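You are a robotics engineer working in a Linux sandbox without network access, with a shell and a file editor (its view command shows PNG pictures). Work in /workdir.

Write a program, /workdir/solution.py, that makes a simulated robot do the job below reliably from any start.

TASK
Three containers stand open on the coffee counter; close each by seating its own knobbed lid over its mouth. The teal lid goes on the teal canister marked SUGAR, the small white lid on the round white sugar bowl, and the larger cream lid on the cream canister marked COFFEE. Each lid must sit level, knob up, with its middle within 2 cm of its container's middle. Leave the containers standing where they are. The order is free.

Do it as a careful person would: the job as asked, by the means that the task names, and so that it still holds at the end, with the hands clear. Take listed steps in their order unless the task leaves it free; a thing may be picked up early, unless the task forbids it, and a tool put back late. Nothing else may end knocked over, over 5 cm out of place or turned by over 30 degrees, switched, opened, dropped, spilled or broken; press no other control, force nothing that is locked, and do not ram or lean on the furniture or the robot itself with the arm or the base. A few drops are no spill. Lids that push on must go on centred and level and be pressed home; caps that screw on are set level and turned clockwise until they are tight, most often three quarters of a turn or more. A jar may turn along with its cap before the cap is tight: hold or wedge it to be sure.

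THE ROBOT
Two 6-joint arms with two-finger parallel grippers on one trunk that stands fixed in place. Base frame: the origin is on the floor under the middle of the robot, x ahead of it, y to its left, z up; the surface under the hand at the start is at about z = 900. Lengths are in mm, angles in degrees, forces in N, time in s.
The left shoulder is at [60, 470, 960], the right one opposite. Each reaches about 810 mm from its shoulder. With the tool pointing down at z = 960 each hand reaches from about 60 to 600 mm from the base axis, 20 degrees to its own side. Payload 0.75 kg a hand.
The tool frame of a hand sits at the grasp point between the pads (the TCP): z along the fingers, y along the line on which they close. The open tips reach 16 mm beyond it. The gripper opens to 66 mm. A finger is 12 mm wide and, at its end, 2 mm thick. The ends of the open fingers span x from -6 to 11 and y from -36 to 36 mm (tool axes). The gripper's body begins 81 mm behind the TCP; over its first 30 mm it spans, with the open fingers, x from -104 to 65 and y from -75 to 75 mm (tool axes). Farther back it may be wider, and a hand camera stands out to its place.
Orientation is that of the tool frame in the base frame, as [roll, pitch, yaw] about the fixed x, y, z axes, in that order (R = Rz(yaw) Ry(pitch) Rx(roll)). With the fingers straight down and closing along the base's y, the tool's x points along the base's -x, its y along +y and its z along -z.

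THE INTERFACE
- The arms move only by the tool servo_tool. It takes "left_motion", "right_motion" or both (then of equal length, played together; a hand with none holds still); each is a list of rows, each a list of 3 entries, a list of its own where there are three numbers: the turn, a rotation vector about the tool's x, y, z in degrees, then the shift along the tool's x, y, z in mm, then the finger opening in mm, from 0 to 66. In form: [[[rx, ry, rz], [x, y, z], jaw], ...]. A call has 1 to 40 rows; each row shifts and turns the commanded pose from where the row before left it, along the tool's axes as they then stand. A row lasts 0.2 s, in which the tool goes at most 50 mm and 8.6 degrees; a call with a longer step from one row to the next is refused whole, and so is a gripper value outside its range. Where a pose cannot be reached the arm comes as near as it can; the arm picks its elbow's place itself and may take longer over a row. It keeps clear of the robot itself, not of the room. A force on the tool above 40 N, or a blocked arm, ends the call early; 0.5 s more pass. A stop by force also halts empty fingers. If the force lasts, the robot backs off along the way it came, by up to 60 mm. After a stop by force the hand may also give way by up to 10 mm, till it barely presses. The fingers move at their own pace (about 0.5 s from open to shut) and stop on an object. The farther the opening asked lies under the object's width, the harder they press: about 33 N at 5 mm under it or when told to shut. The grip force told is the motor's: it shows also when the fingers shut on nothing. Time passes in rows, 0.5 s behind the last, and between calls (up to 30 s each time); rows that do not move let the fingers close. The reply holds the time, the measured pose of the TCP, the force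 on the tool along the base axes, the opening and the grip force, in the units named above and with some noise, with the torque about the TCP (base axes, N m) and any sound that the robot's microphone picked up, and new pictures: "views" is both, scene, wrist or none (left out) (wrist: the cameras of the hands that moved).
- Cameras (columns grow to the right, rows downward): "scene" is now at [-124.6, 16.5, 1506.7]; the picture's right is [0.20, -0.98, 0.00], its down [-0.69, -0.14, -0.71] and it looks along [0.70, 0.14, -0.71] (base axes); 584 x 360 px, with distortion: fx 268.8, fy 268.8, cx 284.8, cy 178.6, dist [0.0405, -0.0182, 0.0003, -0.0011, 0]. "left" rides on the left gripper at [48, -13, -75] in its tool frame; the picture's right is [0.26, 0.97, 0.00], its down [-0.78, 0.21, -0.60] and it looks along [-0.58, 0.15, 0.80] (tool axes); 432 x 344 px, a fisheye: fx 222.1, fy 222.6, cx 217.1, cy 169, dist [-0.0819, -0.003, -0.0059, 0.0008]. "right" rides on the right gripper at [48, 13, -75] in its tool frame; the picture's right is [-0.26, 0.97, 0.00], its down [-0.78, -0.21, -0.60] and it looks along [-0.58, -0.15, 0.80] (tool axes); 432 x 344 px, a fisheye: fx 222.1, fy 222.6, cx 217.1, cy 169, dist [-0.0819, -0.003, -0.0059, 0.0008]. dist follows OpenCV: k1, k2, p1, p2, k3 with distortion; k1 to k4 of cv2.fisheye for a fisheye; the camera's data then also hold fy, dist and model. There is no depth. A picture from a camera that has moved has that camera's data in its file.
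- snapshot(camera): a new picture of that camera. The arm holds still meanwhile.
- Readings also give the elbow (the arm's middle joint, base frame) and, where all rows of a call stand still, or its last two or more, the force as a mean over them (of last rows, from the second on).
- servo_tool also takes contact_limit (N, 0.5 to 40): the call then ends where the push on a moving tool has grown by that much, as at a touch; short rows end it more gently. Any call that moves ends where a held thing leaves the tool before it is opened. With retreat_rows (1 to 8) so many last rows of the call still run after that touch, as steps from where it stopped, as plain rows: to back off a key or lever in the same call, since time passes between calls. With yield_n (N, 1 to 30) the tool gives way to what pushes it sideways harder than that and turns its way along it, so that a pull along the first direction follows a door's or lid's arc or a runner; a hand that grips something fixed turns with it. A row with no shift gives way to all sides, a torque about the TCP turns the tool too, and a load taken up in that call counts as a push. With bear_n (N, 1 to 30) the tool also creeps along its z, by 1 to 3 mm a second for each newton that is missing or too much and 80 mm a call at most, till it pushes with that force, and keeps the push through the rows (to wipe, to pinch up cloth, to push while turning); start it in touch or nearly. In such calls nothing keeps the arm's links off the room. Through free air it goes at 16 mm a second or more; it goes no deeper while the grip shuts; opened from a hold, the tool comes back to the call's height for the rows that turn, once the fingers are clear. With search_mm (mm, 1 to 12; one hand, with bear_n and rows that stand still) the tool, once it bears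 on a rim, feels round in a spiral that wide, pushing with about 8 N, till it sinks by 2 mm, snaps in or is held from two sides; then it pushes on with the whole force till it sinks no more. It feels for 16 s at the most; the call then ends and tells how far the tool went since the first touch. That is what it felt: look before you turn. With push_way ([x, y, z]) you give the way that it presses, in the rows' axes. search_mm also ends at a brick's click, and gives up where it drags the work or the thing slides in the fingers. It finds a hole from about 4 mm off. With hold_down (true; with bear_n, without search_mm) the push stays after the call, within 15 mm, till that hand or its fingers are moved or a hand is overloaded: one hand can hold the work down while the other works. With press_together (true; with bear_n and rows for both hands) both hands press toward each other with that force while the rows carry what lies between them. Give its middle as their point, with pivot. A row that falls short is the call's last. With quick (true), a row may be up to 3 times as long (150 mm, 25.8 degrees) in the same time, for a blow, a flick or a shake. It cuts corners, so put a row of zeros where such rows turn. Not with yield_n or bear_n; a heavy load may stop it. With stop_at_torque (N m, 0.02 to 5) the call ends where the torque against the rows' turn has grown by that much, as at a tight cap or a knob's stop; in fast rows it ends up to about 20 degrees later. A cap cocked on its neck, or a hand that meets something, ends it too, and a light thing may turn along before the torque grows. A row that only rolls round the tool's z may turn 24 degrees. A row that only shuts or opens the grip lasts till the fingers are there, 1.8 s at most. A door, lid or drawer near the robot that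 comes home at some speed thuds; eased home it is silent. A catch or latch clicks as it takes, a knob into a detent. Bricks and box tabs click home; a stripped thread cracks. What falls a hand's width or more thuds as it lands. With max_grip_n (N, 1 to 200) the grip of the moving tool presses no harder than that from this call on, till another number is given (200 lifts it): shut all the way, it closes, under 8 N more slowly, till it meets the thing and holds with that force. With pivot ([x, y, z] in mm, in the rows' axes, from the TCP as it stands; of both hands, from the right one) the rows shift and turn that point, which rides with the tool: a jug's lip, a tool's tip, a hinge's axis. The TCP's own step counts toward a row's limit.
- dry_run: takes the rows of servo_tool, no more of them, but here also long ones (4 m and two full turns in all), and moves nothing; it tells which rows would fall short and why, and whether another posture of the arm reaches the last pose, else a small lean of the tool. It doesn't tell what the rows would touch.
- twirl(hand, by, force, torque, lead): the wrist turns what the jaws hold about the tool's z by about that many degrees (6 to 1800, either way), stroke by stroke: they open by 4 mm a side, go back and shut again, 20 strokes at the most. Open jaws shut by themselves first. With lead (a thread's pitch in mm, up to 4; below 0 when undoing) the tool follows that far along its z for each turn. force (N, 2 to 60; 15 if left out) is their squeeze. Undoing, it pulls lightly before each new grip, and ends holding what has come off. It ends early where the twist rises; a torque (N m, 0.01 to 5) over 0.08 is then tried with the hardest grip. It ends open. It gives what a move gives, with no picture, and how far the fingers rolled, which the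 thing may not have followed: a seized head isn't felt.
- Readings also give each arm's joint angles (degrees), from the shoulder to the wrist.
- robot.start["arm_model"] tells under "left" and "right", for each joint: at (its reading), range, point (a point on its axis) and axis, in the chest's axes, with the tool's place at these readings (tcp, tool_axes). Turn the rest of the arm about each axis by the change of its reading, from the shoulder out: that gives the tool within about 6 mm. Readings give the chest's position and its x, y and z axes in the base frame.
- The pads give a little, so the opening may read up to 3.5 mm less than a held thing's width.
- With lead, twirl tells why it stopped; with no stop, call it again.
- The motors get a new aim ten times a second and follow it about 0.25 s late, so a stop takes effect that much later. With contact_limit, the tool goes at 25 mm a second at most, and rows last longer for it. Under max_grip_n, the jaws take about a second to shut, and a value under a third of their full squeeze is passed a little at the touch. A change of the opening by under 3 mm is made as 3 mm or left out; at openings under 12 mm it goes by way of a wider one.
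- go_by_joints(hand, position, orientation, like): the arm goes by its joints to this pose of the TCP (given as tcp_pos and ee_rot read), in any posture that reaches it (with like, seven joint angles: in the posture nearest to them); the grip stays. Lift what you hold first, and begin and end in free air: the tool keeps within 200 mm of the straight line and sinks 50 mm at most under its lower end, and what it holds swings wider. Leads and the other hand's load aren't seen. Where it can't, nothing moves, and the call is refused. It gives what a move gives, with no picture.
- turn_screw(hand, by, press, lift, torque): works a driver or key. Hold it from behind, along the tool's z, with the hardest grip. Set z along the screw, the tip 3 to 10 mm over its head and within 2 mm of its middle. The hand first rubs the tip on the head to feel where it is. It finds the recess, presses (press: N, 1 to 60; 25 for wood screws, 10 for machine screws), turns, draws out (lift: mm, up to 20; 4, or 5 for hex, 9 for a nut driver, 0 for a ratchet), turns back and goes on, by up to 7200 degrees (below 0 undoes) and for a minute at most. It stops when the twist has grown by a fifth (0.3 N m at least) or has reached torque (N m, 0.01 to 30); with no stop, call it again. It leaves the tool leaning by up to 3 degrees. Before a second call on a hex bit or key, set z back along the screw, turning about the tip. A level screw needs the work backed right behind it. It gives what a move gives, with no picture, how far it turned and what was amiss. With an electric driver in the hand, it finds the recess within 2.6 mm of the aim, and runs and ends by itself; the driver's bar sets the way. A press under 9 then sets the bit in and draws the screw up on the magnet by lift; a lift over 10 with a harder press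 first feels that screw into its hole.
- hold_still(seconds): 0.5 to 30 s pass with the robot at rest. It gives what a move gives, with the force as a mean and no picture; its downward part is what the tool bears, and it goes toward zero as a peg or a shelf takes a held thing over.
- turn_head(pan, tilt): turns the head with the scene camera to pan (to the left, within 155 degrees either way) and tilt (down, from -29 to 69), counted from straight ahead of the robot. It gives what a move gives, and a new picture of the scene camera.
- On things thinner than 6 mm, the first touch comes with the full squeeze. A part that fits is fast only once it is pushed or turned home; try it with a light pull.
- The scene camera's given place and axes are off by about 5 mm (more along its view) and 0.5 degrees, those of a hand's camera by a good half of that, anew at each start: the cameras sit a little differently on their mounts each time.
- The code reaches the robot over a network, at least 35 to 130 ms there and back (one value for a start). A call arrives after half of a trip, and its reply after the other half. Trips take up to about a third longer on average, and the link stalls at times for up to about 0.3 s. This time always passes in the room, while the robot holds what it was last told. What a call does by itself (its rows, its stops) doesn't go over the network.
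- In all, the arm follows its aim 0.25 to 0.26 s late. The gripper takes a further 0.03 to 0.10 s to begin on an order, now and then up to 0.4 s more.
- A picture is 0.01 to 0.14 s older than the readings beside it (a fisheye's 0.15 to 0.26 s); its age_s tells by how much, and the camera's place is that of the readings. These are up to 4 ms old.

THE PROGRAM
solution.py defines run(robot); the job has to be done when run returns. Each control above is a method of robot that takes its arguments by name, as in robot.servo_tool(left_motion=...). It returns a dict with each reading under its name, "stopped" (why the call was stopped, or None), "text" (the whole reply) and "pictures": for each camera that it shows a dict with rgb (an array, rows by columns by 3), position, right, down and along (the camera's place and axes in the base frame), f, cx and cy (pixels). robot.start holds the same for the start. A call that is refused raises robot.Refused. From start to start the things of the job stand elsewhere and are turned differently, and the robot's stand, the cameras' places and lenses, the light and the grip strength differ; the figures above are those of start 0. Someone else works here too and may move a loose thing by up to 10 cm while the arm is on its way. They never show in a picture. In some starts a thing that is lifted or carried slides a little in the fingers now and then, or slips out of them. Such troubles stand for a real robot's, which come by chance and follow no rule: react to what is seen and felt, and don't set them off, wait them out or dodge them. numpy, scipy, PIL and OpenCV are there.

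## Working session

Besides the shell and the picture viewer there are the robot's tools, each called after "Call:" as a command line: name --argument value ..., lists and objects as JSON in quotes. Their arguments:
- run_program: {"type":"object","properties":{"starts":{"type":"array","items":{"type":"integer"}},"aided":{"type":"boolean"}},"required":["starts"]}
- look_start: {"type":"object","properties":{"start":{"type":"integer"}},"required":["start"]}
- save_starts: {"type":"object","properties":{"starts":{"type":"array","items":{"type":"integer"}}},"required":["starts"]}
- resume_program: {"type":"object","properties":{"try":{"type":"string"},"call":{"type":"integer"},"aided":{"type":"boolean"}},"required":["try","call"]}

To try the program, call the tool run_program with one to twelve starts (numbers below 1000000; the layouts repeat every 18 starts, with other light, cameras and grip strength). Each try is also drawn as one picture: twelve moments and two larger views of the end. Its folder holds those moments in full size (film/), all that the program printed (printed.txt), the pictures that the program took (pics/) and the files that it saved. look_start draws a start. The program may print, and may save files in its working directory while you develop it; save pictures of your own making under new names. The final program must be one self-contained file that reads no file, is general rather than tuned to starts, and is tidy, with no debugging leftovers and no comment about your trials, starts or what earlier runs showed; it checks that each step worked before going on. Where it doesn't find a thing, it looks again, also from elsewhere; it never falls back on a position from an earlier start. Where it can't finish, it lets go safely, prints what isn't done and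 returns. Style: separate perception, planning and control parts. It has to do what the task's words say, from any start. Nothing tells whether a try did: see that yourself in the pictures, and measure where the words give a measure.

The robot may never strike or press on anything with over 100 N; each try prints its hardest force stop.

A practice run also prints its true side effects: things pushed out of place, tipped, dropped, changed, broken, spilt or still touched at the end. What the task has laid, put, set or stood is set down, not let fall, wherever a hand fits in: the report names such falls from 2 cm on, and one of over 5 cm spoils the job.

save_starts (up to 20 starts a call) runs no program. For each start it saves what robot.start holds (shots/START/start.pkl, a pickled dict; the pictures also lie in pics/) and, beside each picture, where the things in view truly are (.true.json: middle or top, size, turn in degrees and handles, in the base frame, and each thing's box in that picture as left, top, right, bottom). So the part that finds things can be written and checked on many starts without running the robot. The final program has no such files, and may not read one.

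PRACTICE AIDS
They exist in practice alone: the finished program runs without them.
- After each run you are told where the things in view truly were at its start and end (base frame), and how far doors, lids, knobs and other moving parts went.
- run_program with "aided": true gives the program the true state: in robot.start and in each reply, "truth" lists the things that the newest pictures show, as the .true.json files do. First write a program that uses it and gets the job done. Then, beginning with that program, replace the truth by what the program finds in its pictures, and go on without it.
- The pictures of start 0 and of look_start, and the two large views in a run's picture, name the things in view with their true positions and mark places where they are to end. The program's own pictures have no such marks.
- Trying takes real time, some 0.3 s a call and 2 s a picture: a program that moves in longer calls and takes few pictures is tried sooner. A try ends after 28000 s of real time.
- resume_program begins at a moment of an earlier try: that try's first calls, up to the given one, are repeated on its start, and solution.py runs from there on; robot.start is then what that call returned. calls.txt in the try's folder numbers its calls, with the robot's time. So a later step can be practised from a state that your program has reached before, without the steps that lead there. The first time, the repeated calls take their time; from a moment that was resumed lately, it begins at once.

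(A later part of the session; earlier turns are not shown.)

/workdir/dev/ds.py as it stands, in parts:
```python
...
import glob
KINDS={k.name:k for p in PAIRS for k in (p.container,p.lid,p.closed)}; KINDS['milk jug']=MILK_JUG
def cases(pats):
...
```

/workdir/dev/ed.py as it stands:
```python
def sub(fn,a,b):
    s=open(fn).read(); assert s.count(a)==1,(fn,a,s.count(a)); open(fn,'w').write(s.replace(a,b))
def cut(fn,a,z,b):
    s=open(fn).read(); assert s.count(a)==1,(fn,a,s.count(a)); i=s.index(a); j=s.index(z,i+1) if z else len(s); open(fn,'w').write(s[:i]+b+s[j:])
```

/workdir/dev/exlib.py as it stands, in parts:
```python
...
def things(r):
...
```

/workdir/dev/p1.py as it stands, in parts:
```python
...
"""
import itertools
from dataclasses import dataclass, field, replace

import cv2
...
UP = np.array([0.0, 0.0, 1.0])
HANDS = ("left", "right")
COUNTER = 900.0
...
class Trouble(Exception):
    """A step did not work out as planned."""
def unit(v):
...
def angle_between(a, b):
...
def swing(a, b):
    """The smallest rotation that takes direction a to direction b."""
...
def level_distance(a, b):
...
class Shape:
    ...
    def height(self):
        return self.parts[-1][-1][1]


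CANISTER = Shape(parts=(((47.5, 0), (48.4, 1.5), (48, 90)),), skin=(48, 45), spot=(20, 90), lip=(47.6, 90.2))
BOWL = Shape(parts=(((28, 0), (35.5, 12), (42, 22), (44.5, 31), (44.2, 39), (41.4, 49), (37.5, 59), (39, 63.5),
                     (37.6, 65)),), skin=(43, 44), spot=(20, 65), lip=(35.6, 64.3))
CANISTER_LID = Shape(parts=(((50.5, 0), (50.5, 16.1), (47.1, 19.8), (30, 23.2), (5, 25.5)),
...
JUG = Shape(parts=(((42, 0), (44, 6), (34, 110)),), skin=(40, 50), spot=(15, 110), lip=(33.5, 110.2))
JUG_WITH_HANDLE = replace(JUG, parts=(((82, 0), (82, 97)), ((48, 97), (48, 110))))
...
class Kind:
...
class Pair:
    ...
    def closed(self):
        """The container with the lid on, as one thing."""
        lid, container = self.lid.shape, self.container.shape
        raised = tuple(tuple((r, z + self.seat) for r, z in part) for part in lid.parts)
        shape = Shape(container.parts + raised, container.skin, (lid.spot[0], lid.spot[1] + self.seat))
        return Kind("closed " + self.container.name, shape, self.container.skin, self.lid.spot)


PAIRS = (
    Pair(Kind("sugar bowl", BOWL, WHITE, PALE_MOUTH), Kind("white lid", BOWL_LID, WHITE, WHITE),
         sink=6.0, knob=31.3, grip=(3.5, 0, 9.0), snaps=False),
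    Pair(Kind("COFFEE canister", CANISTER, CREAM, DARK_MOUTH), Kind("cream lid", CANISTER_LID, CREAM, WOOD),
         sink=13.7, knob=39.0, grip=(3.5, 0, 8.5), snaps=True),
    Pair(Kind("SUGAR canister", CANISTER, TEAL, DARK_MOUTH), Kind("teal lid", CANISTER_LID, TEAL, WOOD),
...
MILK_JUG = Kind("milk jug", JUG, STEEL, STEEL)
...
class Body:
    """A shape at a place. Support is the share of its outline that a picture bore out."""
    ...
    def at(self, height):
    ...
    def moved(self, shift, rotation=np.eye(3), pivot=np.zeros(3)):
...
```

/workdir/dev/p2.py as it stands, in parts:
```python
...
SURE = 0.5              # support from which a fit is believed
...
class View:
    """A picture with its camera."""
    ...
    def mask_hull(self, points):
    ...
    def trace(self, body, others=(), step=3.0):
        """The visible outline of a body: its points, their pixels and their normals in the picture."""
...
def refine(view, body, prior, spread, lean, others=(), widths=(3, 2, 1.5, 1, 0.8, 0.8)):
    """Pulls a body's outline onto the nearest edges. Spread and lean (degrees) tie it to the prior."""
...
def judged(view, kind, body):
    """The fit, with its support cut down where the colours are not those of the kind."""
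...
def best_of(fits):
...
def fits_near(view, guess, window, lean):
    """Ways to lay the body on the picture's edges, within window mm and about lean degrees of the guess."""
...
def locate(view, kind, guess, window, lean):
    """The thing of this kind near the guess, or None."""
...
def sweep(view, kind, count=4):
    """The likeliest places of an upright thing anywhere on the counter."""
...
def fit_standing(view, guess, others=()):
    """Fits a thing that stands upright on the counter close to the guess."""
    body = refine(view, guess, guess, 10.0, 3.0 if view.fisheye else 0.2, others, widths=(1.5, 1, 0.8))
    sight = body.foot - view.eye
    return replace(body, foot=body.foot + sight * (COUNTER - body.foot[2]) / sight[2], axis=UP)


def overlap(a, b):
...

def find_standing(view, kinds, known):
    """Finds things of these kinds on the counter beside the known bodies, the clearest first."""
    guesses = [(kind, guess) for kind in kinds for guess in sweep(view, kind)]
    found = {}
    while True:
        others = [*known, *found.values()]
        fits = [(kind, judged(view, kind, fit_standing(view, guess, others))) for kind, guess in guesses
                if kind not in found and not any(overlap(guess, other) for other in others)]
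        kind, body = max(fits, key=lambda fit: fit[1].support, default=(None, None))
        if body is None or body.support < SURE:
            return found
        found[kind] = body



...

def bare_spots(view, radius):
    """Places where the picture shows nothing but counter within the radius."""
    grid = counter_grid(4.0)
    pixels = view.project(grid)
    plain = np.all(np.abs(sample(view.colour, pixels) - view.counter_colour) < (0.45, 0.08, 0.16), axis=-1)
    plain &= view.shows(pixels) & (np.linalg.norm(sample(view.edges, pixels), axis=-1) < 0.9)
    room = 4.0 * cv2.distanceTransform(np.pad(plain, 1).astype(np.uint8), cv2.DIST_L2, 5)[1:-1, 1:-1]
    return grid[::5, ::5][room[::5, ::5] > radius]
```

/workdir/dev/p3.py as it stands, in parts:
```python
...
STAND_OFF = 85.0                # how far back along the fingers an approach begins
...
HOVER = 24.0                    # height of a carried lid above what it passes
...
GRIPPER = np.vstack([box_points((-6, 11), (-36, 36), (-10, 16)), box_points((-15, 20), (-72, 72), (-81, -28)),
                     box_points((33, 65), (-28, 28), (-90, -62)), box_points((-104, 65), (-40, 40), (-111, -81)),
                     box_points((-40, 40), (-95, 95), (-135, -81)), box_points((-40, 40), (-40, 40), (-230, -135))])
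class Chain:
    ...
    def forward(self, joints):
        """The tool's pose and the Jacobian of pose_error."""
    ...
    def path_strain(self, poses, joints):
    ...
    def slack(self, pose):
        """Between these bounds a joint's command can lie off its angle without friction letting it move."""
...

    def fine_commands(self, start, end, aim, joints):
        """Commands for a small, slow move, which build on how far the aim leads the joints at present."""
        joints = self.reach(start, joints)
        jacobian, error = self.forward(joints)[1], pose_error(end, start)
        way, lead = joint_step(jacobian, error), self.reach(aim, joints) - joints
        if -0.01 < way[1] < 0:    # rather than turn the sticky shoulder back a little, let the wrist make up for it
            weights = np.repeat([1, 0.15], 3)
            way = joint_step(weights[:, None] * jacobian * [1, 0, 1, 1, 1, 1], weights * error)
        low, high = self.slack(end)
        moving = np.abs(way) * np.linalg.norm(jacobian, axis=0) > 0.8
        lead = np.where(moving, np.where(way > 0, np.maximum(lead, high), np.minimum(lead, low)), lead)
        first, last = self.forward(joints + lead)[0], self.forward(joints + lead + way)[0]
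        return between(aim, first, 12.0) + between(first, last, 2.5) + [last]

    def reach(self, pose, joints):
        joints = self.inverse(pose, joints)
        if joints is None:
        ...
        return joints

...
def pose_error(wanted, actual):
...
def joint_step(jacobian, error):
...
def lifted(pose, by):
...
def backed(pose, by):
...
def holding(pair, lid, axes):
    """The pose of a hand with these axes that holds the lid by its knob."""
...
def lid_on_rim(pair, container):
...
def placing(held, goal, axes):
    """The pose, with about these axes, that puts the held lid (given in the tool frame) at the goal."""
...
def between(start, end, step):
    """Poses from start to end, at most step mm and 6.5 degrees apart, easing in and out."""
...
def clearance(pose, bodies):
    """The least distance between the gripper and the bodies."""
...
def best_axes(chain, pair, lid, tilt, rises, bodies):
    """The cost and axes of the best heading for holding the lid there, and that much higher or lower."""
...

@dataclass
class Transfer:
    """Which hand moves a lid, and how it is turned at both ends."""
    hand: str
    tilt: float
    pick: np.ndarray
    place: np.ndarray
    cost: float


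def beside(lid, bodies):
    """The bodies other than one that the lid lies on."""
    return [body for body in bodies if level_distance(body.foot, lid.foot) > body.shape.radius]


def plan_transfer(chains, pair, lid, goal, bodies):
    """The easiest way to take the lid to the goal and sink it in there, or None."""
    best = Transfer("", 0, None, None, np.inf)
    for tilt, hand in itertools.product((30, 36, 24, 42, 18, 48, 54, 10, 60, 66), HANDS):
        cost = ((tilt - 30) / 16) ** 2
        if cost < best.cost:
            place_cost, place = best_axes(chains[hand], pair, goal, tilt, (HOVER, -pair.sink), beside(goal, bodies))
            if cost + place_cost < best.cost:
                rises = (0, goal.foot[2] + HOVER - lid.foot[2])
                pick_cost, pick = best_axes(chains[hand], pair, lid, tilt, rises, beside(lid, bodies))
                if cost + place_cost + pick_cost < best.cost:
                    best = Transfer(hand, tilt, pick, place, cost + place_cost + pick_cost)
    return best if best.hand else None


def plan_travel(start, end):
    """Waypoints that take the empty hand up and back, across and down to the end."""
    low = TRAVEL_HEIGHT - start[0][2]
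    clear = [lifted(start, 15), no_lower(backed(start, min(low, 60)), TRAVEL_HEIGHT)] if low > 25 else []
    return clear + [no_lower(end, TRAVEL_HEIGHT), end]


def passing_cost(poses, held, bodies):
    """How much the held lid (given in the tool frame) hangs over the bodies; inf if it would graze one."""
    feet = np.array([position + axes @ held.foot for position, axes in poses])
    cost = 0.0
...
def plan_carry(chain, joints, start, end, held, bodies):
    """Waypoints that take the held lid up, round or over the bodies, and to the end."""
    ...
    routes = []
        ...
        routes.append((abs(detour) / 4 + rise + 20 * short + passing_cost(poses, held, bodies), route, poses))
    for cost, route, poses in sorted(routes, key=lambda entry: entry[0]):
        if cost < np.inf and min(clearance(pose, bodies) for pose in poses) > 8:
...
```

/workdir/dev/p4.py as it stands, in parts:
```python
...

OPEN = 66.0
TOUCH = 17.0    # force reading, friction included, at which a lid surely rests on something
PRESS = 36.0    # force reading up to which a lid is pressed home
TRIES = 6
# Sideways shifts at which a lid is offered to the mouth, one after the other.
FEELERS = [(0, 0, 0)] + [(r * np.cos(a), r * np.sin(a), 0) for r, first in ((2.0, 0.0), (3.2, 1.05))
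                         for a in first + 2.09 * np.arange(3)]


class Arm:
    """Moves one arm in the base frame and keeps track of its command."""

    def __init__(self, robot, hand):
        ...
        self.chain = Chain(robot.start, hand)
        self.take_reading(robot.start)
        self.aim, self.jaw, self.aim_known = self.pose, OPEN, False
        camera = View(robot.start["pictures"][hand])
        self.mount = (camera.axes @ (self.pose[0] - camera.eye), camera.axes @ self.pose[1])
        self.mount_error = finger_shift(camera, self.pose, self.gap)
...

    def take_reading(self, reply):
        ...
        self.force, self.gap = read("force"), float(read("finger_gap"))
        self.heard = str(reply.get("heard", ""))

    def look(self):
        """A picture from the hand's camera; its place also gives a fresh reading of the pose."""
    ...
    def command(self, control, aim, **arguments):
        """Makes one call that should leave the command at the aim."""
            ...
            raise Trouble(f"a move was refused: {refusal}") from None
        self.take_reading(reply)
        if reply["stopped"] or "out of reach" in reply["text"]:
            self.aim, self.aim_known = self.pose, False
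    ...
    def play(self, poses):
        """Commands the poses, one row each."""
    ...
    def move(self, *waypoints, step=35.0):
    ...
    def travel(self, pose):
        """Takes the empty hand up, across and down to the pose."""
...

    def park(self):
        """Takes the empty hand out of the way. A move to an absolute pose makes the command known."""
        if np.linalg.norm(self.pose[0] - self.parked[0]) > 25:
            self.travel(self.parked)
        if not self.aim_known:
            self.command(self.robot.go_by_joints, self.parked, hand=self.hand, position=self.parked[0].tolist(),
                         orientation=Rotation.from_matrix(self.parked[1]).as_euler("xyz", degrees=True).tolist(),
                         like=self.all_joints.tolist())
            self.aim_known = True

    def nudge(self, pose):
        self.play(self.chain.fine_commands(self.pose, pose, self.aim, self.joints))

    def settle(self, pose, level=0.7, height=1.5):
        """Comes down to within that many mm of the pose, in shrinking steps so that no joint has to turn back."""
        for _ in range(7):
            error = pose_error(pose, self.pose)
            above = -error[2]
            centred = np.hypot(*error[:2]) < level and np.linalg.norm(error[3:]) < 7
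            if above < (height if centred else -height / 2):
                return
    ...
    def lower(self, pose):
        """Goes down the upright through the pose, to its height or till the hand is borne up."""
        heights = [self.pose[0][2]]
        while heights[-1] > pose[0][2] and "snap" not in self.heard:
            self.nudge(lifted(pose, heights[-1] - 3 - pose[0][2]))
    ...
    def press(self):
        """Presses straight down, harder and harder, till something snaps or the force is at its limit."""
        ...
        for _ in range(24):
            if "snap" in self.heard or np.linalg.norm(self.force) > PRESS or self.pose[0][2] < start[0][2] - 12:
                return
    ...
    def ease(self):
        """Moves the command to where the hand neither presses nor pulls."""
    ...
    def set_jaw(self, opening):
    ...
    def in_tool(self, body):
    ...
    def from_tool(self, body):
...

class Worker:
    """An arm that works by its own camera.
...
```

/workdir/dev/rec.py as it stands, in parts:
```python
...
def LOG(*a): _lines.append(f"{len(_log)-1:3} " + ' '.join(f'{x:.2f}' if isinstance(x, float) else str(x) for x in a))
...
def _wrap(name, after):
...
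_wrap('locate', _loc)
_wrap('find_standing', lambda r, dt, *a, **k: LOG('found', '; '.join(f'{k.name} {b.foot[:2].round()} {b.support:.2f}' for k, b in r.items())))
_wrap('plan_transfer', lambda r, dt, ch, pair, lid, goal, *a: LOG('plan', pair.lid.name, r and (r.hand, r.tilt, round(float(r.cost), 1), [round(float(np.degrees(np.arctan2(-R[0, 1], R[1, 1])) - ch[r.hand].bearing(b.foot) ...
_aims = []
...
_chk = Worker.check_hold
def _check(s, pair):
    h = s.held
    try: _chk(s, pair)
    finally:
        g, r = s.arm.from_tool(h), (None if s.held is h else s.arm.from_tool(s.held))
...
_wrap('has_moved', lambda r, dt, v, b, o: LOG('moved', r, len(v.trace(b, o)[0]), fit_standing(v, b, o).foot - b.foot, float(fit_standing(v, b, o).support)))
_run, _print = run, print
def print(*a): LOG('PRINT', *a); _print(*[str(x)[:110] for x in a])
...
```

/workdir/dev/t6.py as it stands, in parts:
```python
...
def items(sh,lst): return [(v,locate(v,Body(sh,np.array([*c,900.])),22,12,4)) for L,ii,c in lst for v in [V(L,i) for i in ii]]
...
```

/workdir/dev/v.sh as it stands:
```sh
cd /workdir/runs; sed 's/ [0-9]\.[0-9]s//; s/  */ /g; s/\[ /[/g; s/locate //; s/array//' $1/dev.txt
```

```bash
cd /workdir/dev && python3 - <<'E'
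from ed import *
# ---- p1
sub('p1.py','''        return Kind("closed " + self.container.name, shape''','''        return Kind(self.container.name, shape''')
# ---- p2
cut('p2.py','def find_standing','def bare_spots','''def find_standing(view, kinds, known=()):
    """Finds things of these kinds on the counter beside the known bodies, the clearest first and one per name."""
    guesses = [(kind, guess) for kind in kinds for guess in sweep(view, kind)]
    found = {}
    while True:
        others = [*known, *found.values()]
        fits = [(kind, judged(view, kind, fit_standing(view, guess, others))) for kind, guess in guesses
                if kind.name not in found and not any(overlap(guess, other) for other in others)]
        kind, body = max(fits, key=lambda fit: fit[1].support, default=(None, None))
        if body is None or body.support < SURE:
            return found
        found[kind.name] = body


def has_moved(view, body, others):
    """Whether a thing on the counter is seen to have left its place."""
    if len(view.trace(body, others)[0]) < 16:
        return False
    fit = fit_standing(view, body, others)
    return fit.support < 0.3 or level_distance(fit.foot, body.foot) > 6


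def rim_under(view, pair, rim, lid):
    """Where the rim lies now, as far as the container shows under the hovering lid."""
    shape = pair.container.shape
    guess = Body(shape, rim.at(-shape.height), rim.axis)
    seen = refine(view, guess, guess, np.array([5, 5, 0.1]), 0.1, [lid], widths=(6, 4, 3, 2, 1.5, 1, 0.8))
    if seen.support < 0.6:
        return rim
    above = (lid.foot - rim.foot) @ rim.axis
    return rim.moved((seen.top - rim.foot + above * rim.axis) * [1, 1, 0])


def gap_under(pair, lid, rim):
    """How far the highest point of the lid's edge stands above its seat."""
    slant = lid.shape.radius * np.linalg.norm(np.cross(lid.axis, rim.axis))
    return (lid.foot - rim.foot) @ rim.axis + pair.sink + slant


''')
sub('p2.py','''10.0, 3.0 if view.fisheye else 0.2, others''','''10.0, 0.2, others''')
# ---- p3
cut('p3.py','    def fine_commands','    def reach','''    def fine_commands(self, start, end, aim, joints, trend):
        """Commands for a small, slow move. Joints that go on as they last went (trend) need no more lead."""
        joints = self.reach(start, joints)
        jacobian, error = self.forward(joints)[1], pose_error(end, start)
        way, lead = joint_step(jacobian, error), self.reach(aim, joints) - joints
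        if -0.01 < way[1] < 0:    # rather than turn the sticky shoulder back a little, let the wrist make up for it
            weights = np.repeat([1, 0.15], 3)
            way = joint_step(weights[:, None] * jacobian * [1, 0, 1, 1, 1, 1], weights * error)
        low, high = self.slack(end)
        starting = (np.abs(way) * np.linalg.norm(jacobian, axis=0) > 0.8) & (np.sign(way) * trend < 0.0025)
        lead = np.where(starting, np.where(way > 0, np.maximum(lead, high), np.minimum(lead, low)), lead)
        first, last = self.forward(joints + lead)[0], self.forward(joints + lead + way)[0]
        return between(aim, first, 12.0) + between(first, last, 2.5) + [last]

''')
cut('p3.py','    for cost, route, poses in sorted(routes',None,'''    room = min(8, clearance(start, bodies) - 2, clearance(end, bodies) - 2)
    for cost, route, poses in sorted(routes, key=lambda entry: entry[0]):
        if cost < np.inf and min(clearance(pose, bodies) for pose in poses) > room:
            if chain.path_strain(route[:1] + poses, joints) < np.inf:
                return route
    raise Trouble("there is no free way to carry the lid")


def plan_rest(chain, pair, tilt, spots, bodies):
    """The first of the spots where the hand can set the lid down, and the hand's axes there."""
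    for spot in spots:
        lid = Body(pair.lid.shape, spot)
        if all(level_distance(spot, body.foot) > lid.shape.radius + body.shape.radius + 12 for body in bodies):
            cost, axes = best_axes(chain, pair, lid, tilt, (0, 110), bodies)
            if cost < 4:
                return lid, axes
    raise Trouble("there is no free spot for the lid")
''')
sub('p3.py','''    hand: str
    tilt: float
''','''    hand: str
''')
sub('p3.py','Transfer("", 0, None, None, np.inf)','Transfer("", None, None, np.inf)')
sub('p3.py','Transfer(hand, tilt, pick,','Transfer(hand, pick,')
sub('p3.py','''    """The easiest way to take the lid to the goal and sink it in there, or None."""''','''    """The easiest way to take the lid to the goal and sink it in there."""''')
sub('p3.py','''    return best if best.hand else None
''','''    if not best.hand:
        raise Trouble(f"no hand can take the {pair.lid.name} to its place")
    return best
''')
# ---- p4
cut('p4.py','OPEN = 66.0','class Arm','''OPEN = 66.0
TOUCH = 17.0    # force reading, friction included, at which a lid surely rests on something
PRESS = 36.0    # force reading up to which a lid is pressed home
SEATED = 4.0    # largest measured gap under a lid that is all the way down
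TRIES = 6       # per container


''')
sub('p4.py','''        self.take_reading(robot.start)
        self.aim, self.jaw, self.aim_known = self.pose, OPEN, False
''','''        self.take_reading(robot.start)
        self.aim, self.aim_known, self.jaw = self.pose, False, OPEN
        self.trend, self.snapped = np.zeros(6), False
''')
sub('p4.py','''        self.heard = str(reply.get("heard", ""))
''','')
sub('p4.py','''        self.take_reading(reply)
        if reply''','''        before = self.joints
        self.take_reading(reply)
        self.trend = self.joints - before
        self.snapped |= "snap" in str(reply.get("heard"))
        if reply''')
cut('p4.py','    def park(self)','    def settle','''    def park(self):
        """Takes the empty hand out of the way. A move to an absolute pose makes the command known."""
        position, angles = self.parked[0], Rotation.from_matrix(self.parked[1]).as_euler("xyz", degrees=True)
        for retreat in (0, 20, 20, 40, 40):
            with suppress(Trouble):
                if retreat:
                    self.play(between(self.aim, lifted(backed(self.aim, retreat), retreat / 2), 15.0))
                if np.linalg.norm(self.pose[0] - position) > 25:
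                    self.travel(self.parked)
                if not self.aim_known:
                    self.command(self.robot.go_by_joints, self.parked, hand=self.hand, position=position.tolist(),
                                 orientation=angles.tolist(), like=self.all_joints.tolist())
                    self.aim_known = True
                return
        raise Trouble(f"the {self.hand} hand does not get clear")

    def nudge(self, pose):
        self.play(self.chain.fine_commands(self.pose, pose, self.aim, self.joints, self.trend))

''')
sub('p4.py','''pose[0][2] and "snap" not in self.heard:''','''pose[0][2] and not self.snapped:''')
sub('p4.py','''if "snap" in self.heard or''','''if self.snapped or''')
cut('p4.py','class Worker',None,'''@dataclass
class Mouth:
    """Where a lid meets its container's rim, by the readings of one hand that has these axes."""
    hand: str
    axes: np.ndarray
    rim: Body


class Worker:
    """An arm that works by its own camera.

    It learns how its readings differ from the head camera's map (offset) and how the true hand is
    tilted against them (skew, in the tool frame). Held is the lid in its fingers, in the tool frame.
    """

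    def __init__(self, arm):
        self.arm = arm
        self.offset, self.skew = np.zeros(3), np.eye(3)
        self.held = None

    @property
    def loaded(self):
        return self.held is not None and self.arm.gap > 6

    def sight(self, kind, expected, window, lean=4.0):
        """Finds a thing near where it is expected. Gives it in the base frame and in the tool frame."""
        arm = self.arm
        view = arm.look()
        seen = locate(view, kind, arm.from_tool(arm.in_tool(expected).moved(0, self.skew.T)), window, lean)
        if seen is None:
            raise Trouble(f"the {kind.name} is not where it was")
        seen = arm.in_tool(seen)
        if lean < 7 and angle_between(expected.axis, UP) < 0.1:
            self.skew = swing(seen.axis, arm.pose[1].T @ UP)
        return arm.from_tool(seen.moved(0, self.skew)), seen

    def scout(self, kind, guess, pose):
        """Looks for a thing, which may lie askew, from well behind the pose. Gives it as on the map."""
        self.arm.travel(backed((pose[0] + self.offset, pose[1]), 1.4 * STAND_OFF))
        body, _ = self.sight(kind, guess.moved(self.offset), 55, lean=7 if kind.shape.lip else 21)
        upright = kind.shape.lip or angle_between(body.axis, UP) < 7 and body.foot[2] < COUNTER + 30
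        return replace(body.moved(-self.offset), axis=UP if upright else body.axis)

    def survey(self, pair, container, axes):
        """Measures the container's mouth from the pose that will put the lid on it."""
        arm = self.arm
        body = container.moved(self.offset)
        arm.travel(backed(holding(pair, lid_on_rim(pair, body), axes), STAND_OFF))
        body, _ = self.sight(pair.container, body, 40)
        arm.move(lifted(holding(pair, lid_on_rim(pair, body), axes), 20), step=15)
        body, _ = self.sight(pair.container, body, 12)
        arm.settle(holding(pair, lid_on_rim(pair, body), axes), level=2, height=4)
        body, seen = self.sight(pair.container, body, 8)
        self.offset = body.top - container.top
        return Mouth(arm.hand, axes, lid_on_rim(pair, arm.from_tool(seen)))

    def pick(self, pair, lid, axes):
        """Closes the fingers on the lid's knob."""
        arm = self.arm
        body = lid.moved(self.offset)
        arm.travel(backed(holding(pair, body, axes), STAND_OFF))
        body, seen = self.sight(pair.lid, body, 40)
        for _ in range(3):
            arm.move(lifted(holding(pair, body, axes), 24), step=15)
            body, seen = self.sight(pair.lid, body, 12)
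            for above, level, height in ((6, 2.0, 3.0), (0, 0.9, 0.8)):
                miss = seen.at(pair.knob) - pair.grip
                arm.settle(lifted((arm.pose[0] + arm.pose[1] @ self.skew @ miss, axes), above), level, height)
                body, seen = self.sight(pair.lid, body, 8)
            if np.linalg.norm(seen.at(pair.knob) - pair.grip) < 3:
                break
        else:
            raise Trouble("the fingers do not get round the knob")
        self.held, arm.snapped = seen.moved(-seen.at(pair.knob) * [0, 1, 0]), False
        arm.set_jaw(0.0)
        self.check_hold(pair)

    def check_hold(self, pair):
        """Measures anew how the lid lies in the fingers. Gives the picture."""
        arm = self.arm
        if not self.loaded:
            raise Trouble(f"the {pair.lid.name} is not in the fingers")
        view = arm.look()
        for window, lean, enough in ((8, 7, 0.7), (16, 21, SURE)):
            fits = map(arm.in_tool, fits_near(view, arm.from_tool(self.held), window, lean))
            seen = best_of([fit for fit in fits if abs(fit.at(pair.knob)[1]) < 3])
            if seen and seen.support >= enough:
                self.held = seen
                return view
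        raise Trouble(f"the {pair.lid.name} is not seen in the fingers")

    def bring(self, pair, goal, axes, bodies):
        """Carries the held lid to just above the goal."""
        arm = self.arm
        route = plan_carry(arm.chain, arm.joints, lifted(arm.pose, HOVER),
                           lifted(placing(self.held, goal, axes), HOVER), self.held,
                           [body.moved(self.offset) for body in bodies])
        for leg in ([lifted(arm.pose, 15), route[0]], route[1:]):
            arm.move(*leg, step=25)
            self.check_hold(pair)

    def is_sunk(self, pair, mouth):
        gap = gap_under(pair, self.arm.from_tool(self.held), mouth.rim)
        return -SEATED < gap < SEATED + 3 * pair.snaps

    def seat(self, pair, mouth):
        """Lowers the hovering lid into the mouth. A lid that catches on the rim tips toward where it belongs."""
        arm, bias = self.arm, np.zeros(3)
        for _ in range(8):
            for above, level in ((8, 1.5), (3, 0.7)):
                view = self.check_hold(pair)
                mouth.rim = rim_under(view, pair, mouth.rim, arm.from_tool(self.held))
                pose = placing(self.held, mouth.rim.moved(bias), mouth.axes)
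                arm.settle(lifted(pose, above), level, height=2.5)
            arm.lower(lifted(pose, -pair.sink - 8))
            self.check_hold(pair)
            if self.is_sunk(pair, mouth):
                return
            lid = arm.from_tool(self.held)
            if gap_under(pair, lid, mouth.rim) < 0:
                raise Trouble(f"the {pair.container.name} is not under the lid")
            bias = 0.8 * bias + 0.2 * pair.sink * unit((lid.axis - mouth.rim.axis) * [1, 1, 0])
            arm.move(lifted(arm.pose, HOVER), step=8)
        raise Trouble(f"the {pair.lid.name} does not sink in")

    def put_down(self, pair, spots, bodies):
        """Sets the held lid on the counter at the first spot that will do, or else on what lies under it."""
        arm = self.arm
        with suppress(Trouble):
            tilt = angle_between(-self.held.axis, UP)
            lid, axes = plan_rest(arm.chain, pair, tilt, spots, bodies)
            self.bring(pair, lid.moved(self.offset, axes @ self.skew.T @ axes.T, lid.foot), axes, bodies)
        if self.loaded:
            arm.lower(lifted(arm.pose, COUNTER - 25 - arm.from_tool(self.held).foot[2]))

    def let_go(self):
        """Takes the weight off the lid, opens a little and rises clear before it opens fully."""
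        arm = self.arm
        with suppress(Trouble):
            arm.ease()
        self.held = None
        try:
            arm.set_jaw(min(OPEN, arm.gap + 10))
            arm.move(lifted(arm.pose, 25), step=12)
        finally:
            arm.jaw = OPEN

    def inspect(self, pair, mouth):
        """Checks from close by that the lid sits level, centred and all the way down."""
        self.arm.move(lifted(holding(pair, mouth.rim, mouth.axes), 25), step=12)
        lid = locate(self.arm.look(), pair.lid, mouth.rim.moved(-pair.sink * mouth.rim.axis), 12, 7)
        if not lid or abs(gap_under(pair, lid, mouth.rim)) > SEATED or level_distance(lid.foot, mouth.rim.foot) > 12:
            raise Trouble(f"the {pair.lid.name} does not sit right")


class Job:
    """Keeps the head camera's map of the counter and closes the containers one by one."""

    def __init__(self, robot):
        self.robot = robot
        self.workers = {hand: Worker(Arm(robot, hand)) for hand in HANDS}
        self.chains = {hand: worker.arm.chain for hand, worker in self.workers.items()}
        self.things, self.mouths, self.closed = {}, {}, set()

    def use(self, hand):
        """Parks all hands but this one and gives its worker."""
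        for worker in self.workers.values():
            if worker.arm.hand != hand:
                worker.arm.park()
        return self.workers.get(hand)

    def glance(self, pan=0, tilt=46):
        """A picture from the head with the hands masked."""
        view = View(self.robot.turn_head(pan=pan, tilt=tilt)["pictures"]["scene"])
        for worker in self.workers.values():
            view.mask_hull(GRIPPER @ worker.arm.pose[1].T + worker.arm.pose[0] - worker.offset)
        return view

    def look_round(self):
        """Brings the map up to date. A container that is not made out stays on it as an obstacle."""
        self.use(None)
        kinds = [pair.container for pair in PAIRS] + [pair.closed for pair in self.mouths]
        view = self.glance()
        found = find_standing(view, kinds + [pair.lid for pair in PAIRS if pair not in self.closed])
        found.update(find_standing(view, [MILK_JUG], found.values()))
        for pair in PAIRS:
            self.things.pop(pair.lid.name, None)
            if pair.container.name in found and found[pair.container.name].shape == pair.container.shape:
                self.closed.discard(pair)
        self.things.update(found)

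    def obstacles(self, kind):
        return [replace(body, shape=JUG_WITH_HANDLE) if body.shape == JUG else body
                for name, body in self.things.items() if name != kind.name]

    def hiding_places(self, pair, kind):
        """Where a thing may be: where the head sees it, on or behind other things, or where it is half seen."""
        if kind.name in self.things:
            yield self.things[kind.name].foot
        own = self.things.get(pair.container.name)
        if kind == pair.lid and own and own.shape != pair.container.shape:
            yield own.at(pair.seat)
        others = [body for name, body in self.things.items() if name != kind.name]
        for pan, tilt in ((14, 40), (-14, 52)):
            view = self.glance(pan, tilt)
            fits = [judged(view, kind, fit_standing(view, guess, others)) for guess in sweep(view, kind, 8)
                    if not any(overlap(guess, other) for other in others if other.support > 0.7)]
            yield from (fit.foot for fit in sorted(fits, key=lambda fit: -fit.support)[:2] if fit.support > 0.3)
        tall = [body for body in others if body.shape.height > 50]
        if kind == pair.lid:
            yield from (body.top for body in tall)
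        yield from (body.foot + 105 * unit((body.foot - view.eye) * [1, 1, 0]) for body in tall)

    def find(self, pair, kind, trust):
        """A thing's place on the map. Without trust in the head camera, a hand goes to look."""
        if trust and kind.name in self.things:
            return self.things[kind.name]
        for place in self.hiding_places(pair, kind):
            with suppress(Trouble):
                guess = Body(kind.shape, place)
                lid = guess if kind == pair.lid else lid_on_rim(pair, guess)
                plan = plan_transfer(self.chains, pair, lid, lid, self.obstacles(kind))
                self.things[kind.name] = self.use(plan.hand).scout(kind, guess, holding(pair, lid, plan.pick))
                return self.things[kind.name]
        raise Trouble(f"the {kind.name} is not found")

    def prepare(self, pair, lid, trust):
        """The measured mouth and the axes with which to take the lid, which may lie on that mouth already."""
        mouth = self.mouths.get(pair)
        if mouth and lid.foot[2] > COUNTER + 30 and level_distance(lid.foot, mouth.rim.foot) < 65:
            return mouth, swing(UP, lid.axis) @ mouth.axes
        container = self.find(pair, pair.container, trust)
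        plan = plan_transfer(self.chains, pair, lid, lid_on_rim(pair, container), self.obstacles(pair.lid))
        self.mouths[pair] = self.use(plan.hand).survey(pair, container, plan.place)
        return self.mouths[pair], plan.pick

    def carry_over(self, pair, worker, mouth):
        """Takes the held lid into the mouth, provided that the container still stands there."""
        worker.bring(pair, mouth.rim, mouth.axes, self.obstacles(pair.lid))
        container, lid = self.things[pair.container.name], worker.arm.from_tool(worker.held).moved(-worker.offset)
        others = [lid, *beside(container, self.things.values())]
        if has_moved(self.glance(), replace(container, shape=pair.container.shape), others):
            raise Trouble(f"the {pair.container.name} has been moved")
        worker.seat(pair, mouth)

    def set_aside(self, pair, worker, origin):
        """Puts the held lid down as near as may be to where it came from."""
        view, bodies = self.glance(), self.obstacles(pair.lid)
        bodies += find_standing(view, [other.container for other in PAIRS if other not in self.closed]).values()
        spots = sorted(bare_spots(view, pair.lid.shape.radius + 12), key=lambda spot: level_distance(spot, origin))
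        worker.put_down(pair, [origin] * bool(origin[2] < COUNTER + 15) + spots, bodies)

    def close(self, pair, trust):
        lid = self.find(pair, pair.lid, trust)
        mouth, axes = self.prepare(pair, lid, trust)
        worker = self.use(mouth.hand)
        try:
            worker.pick(pair, lid, axes)
            del self.things[pair.lid.name]
            if not worker.is_sunk(pair, mouth):
                self.carry_over(pair, worker, mouth)
            if pair.snaps:
                worker.arm.press()
        except Trouble:
            if worker.loaded and not worker.is_sunk(pair, mouth):
                with suppress(Trouble):
                    self.set_aside(pair, worker, lid.foot)
            raise
        finally:
            if worker.held:
                worker.let_go()
        worker.inspect(pair, mouth)
        self.closed.add(pair)

    def run(self):
        tries = dict.fromkeys(PAIRS, 0)
        while True:
            self.look_round()
            waiting = [pair for pair in PAIRS if pair not in self.closed and tries[pair] < TRIES]
            if not waiting:
                return
            pair = min(waiting, key=lambda pair: tries[pair] // 3)
            tries[pair] += 1
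            try:
                self.close(pair, trust=tries[pair] == 1)
            except Trouble as trouble:
                print(f"{pair.container.name}: {trouble}")


def run(robot):
    job = Job(robot)
    try:
        job.run()
    except Trouble as trouble:
        print(trouble)
    for pair in PAIRS:
        if pair not in job.closed:
            print(f"Not done: the {pair.container.name} is not closed with the {pair.lid.name}.")
''')
sub('p1.py','import itertools\n','import itertools\nfrom contextlib import suppress\n')
E
```

```text
(no output)
```

```bash
cd /workdir/dev && python3 - <<'E'
from ed import *
cut('p4.py','''        for pair in PAIRS:
            self.things.pop(pair.lid.name, None)''','    def obstacles','''        self.things = {name: replace(body, support=0.0) for name, body in self.things.items() if body.shape.tall}
        self.things.update(found)
        self.closed -= {pair for pair in PAIRS if pair.container.name in found and found[pair.container.name].shape.lip}

''')
sub('p1.py','''        return self.parts[-1][-1][1]
''','''        return self.parts[-1][-1][1]

    @property
    def tall(self):
        return self.height > self.radius
''')
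cut('p4.py','    def hiding_places','    def prepare','''    def hiding_places(self, pair, kind):
        """Where a thing may be: where the head sees it or half sees it, then on or behind other things."""
        if kind.name in self.things:
            yield self.things[kind.name].foot
        own = self.things.get(pair.container.name) if kind == pair.lid else None
        if own and not own.shape.lip:
            yield own.at(pair.seat)
        self.use(None)
        others = [body for name, body in self.things.items() if name != kind.name]
        for view in (self.glance(14, 40), self.glance(-14, 52)):
            yield from (body.foot for body in half_seen(view, kind, others))
        tall = [body for body in others if body.shape.tall]
        if kind == pair.lid:
            yield from (body.top for body in tall if body.shape.lip and body is not own)
        yield from (body.foot + 105 * unit((body.foot - view.eye) * [1, 1, 0]) for body in tall)
        if own:
            yield own.top

    def find(self, pair, kind, trust):
        """A thing's place on the map. Without trust in the head camera, a hand goes to look."""
        mapped = self.things.get(kind.name)
        if trust and mapped:
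            return mapped
        for place in self.hiding_places(pair, kind):
            with suppress(Trouble):
                guess = Body(kind.shape, place)
                lid = guess if kind == pair.lid else lid_on_rim(pair, guess)
                plan = plan_transfer(self.chains, pair, lid, lid, self.obstacles(kind))
                body = self.use(plan.hand).scout(kind, guess, holding(pair, lid, plan.pick))
                if not mapped or np.linalg.norm(body.foot - mapped.foot) > 35 or body.axis[2] < 1:
                    self.things[kind.name] = replace(body, support=0.0)
                return self.things[kind.name]
        raise Trouble(f"the {kind.name} is not found")

''')
sub('p4.py','''        self.closed.add(pair)
''','''        self.closed.add(pair)
        self.things[pair.container.name].shape = pair.closed.shape
''')
sub('p2.py','''def has_moved(view, body, others):
    """Whether a thing on the counter is seen to have left its place."""
    if len(view.trace''','''def half_seen(view, kind, others):
    """The two best matches on the counter, even poor ones, away from the things that are clearly seen."""
    fits = [judged(view, kind, fit_standing(view, guess, others)) for guess in sweep(view, kind, 8)
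            if not any(overlap(guess, other) for other in others if other.support > 0.7)]
    return [fit for fit in sorted(fits, key=lambda fit: -fit.support)[:2] if fit.support > 0.3]


def has_moved(view, body, others):
    """Whether a thing that was seen on the counter is now seen to have left its place."""
    if body.support < SURE or len(view.trace''')
# recorder
sub('rec.py',"f'{k.name} {b.foot[:2].round()} {b.support:.2f}' for k, b in r.items()","f'{k[:7]}{\"*\" * (b.shape.tall and not b.shape.lip)} {b.foot[:2].round()} {b.support:.2f}' for k, b in r.items()")
sub('rec.py',"(r.hand, r.tilt, round","(r.hand, round(angle_between(-r.place[:, 2], UP)), round")
sub('rec.py',"    try: _chk(s, pair)\n","    try: return _chk(s, pair)\n")
sub('rec.py',"_run, _print = run","""_wrap('gap_under', lambda r, dt, p, lid, rim: LOG('   gap', _tb.extract_stack()[-3].name, float(r), angle_between(lid.axis, rim.axis), lid.foot - rim.at(-p.sink)))
_wrap('rim_under', lambda r, dt, v, p, rim, lid: r is rim or LOG('   rim', r.foot - rim.foot))
_wrap('plan_rest', lambda r, *a: LOG('rest', r[0].foot))
_run, _print = run""")
sub('ds.py',"for k in (p.container,p.lid,p.closed)","for k in (p.container,p.lid)")
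E
sh build.sh; python3 -c "import main"
cat > s.sh <<'E'
cd /workdir/dev; for d in /workdir/runs/$1*; do d=$(basename $d); echo "== $d"; sh v.sh $d | grep -E "plan|gap (is_sunk [0-9-]\.|is_sunk -?[0-9]\.|is_sunk 1[0-9]\.|inspect)|PRINT|STOP|NONE|rest|Error|thud|reach" | sed 's/gap is_sunk/sunk/; s/gap inspect/insp/' | cut -c1-110 | tr '\n' '|' | sed 's/| *[0-9]* plan/\n  plan/g'; echo; done
E
```

```text
(no output)
```

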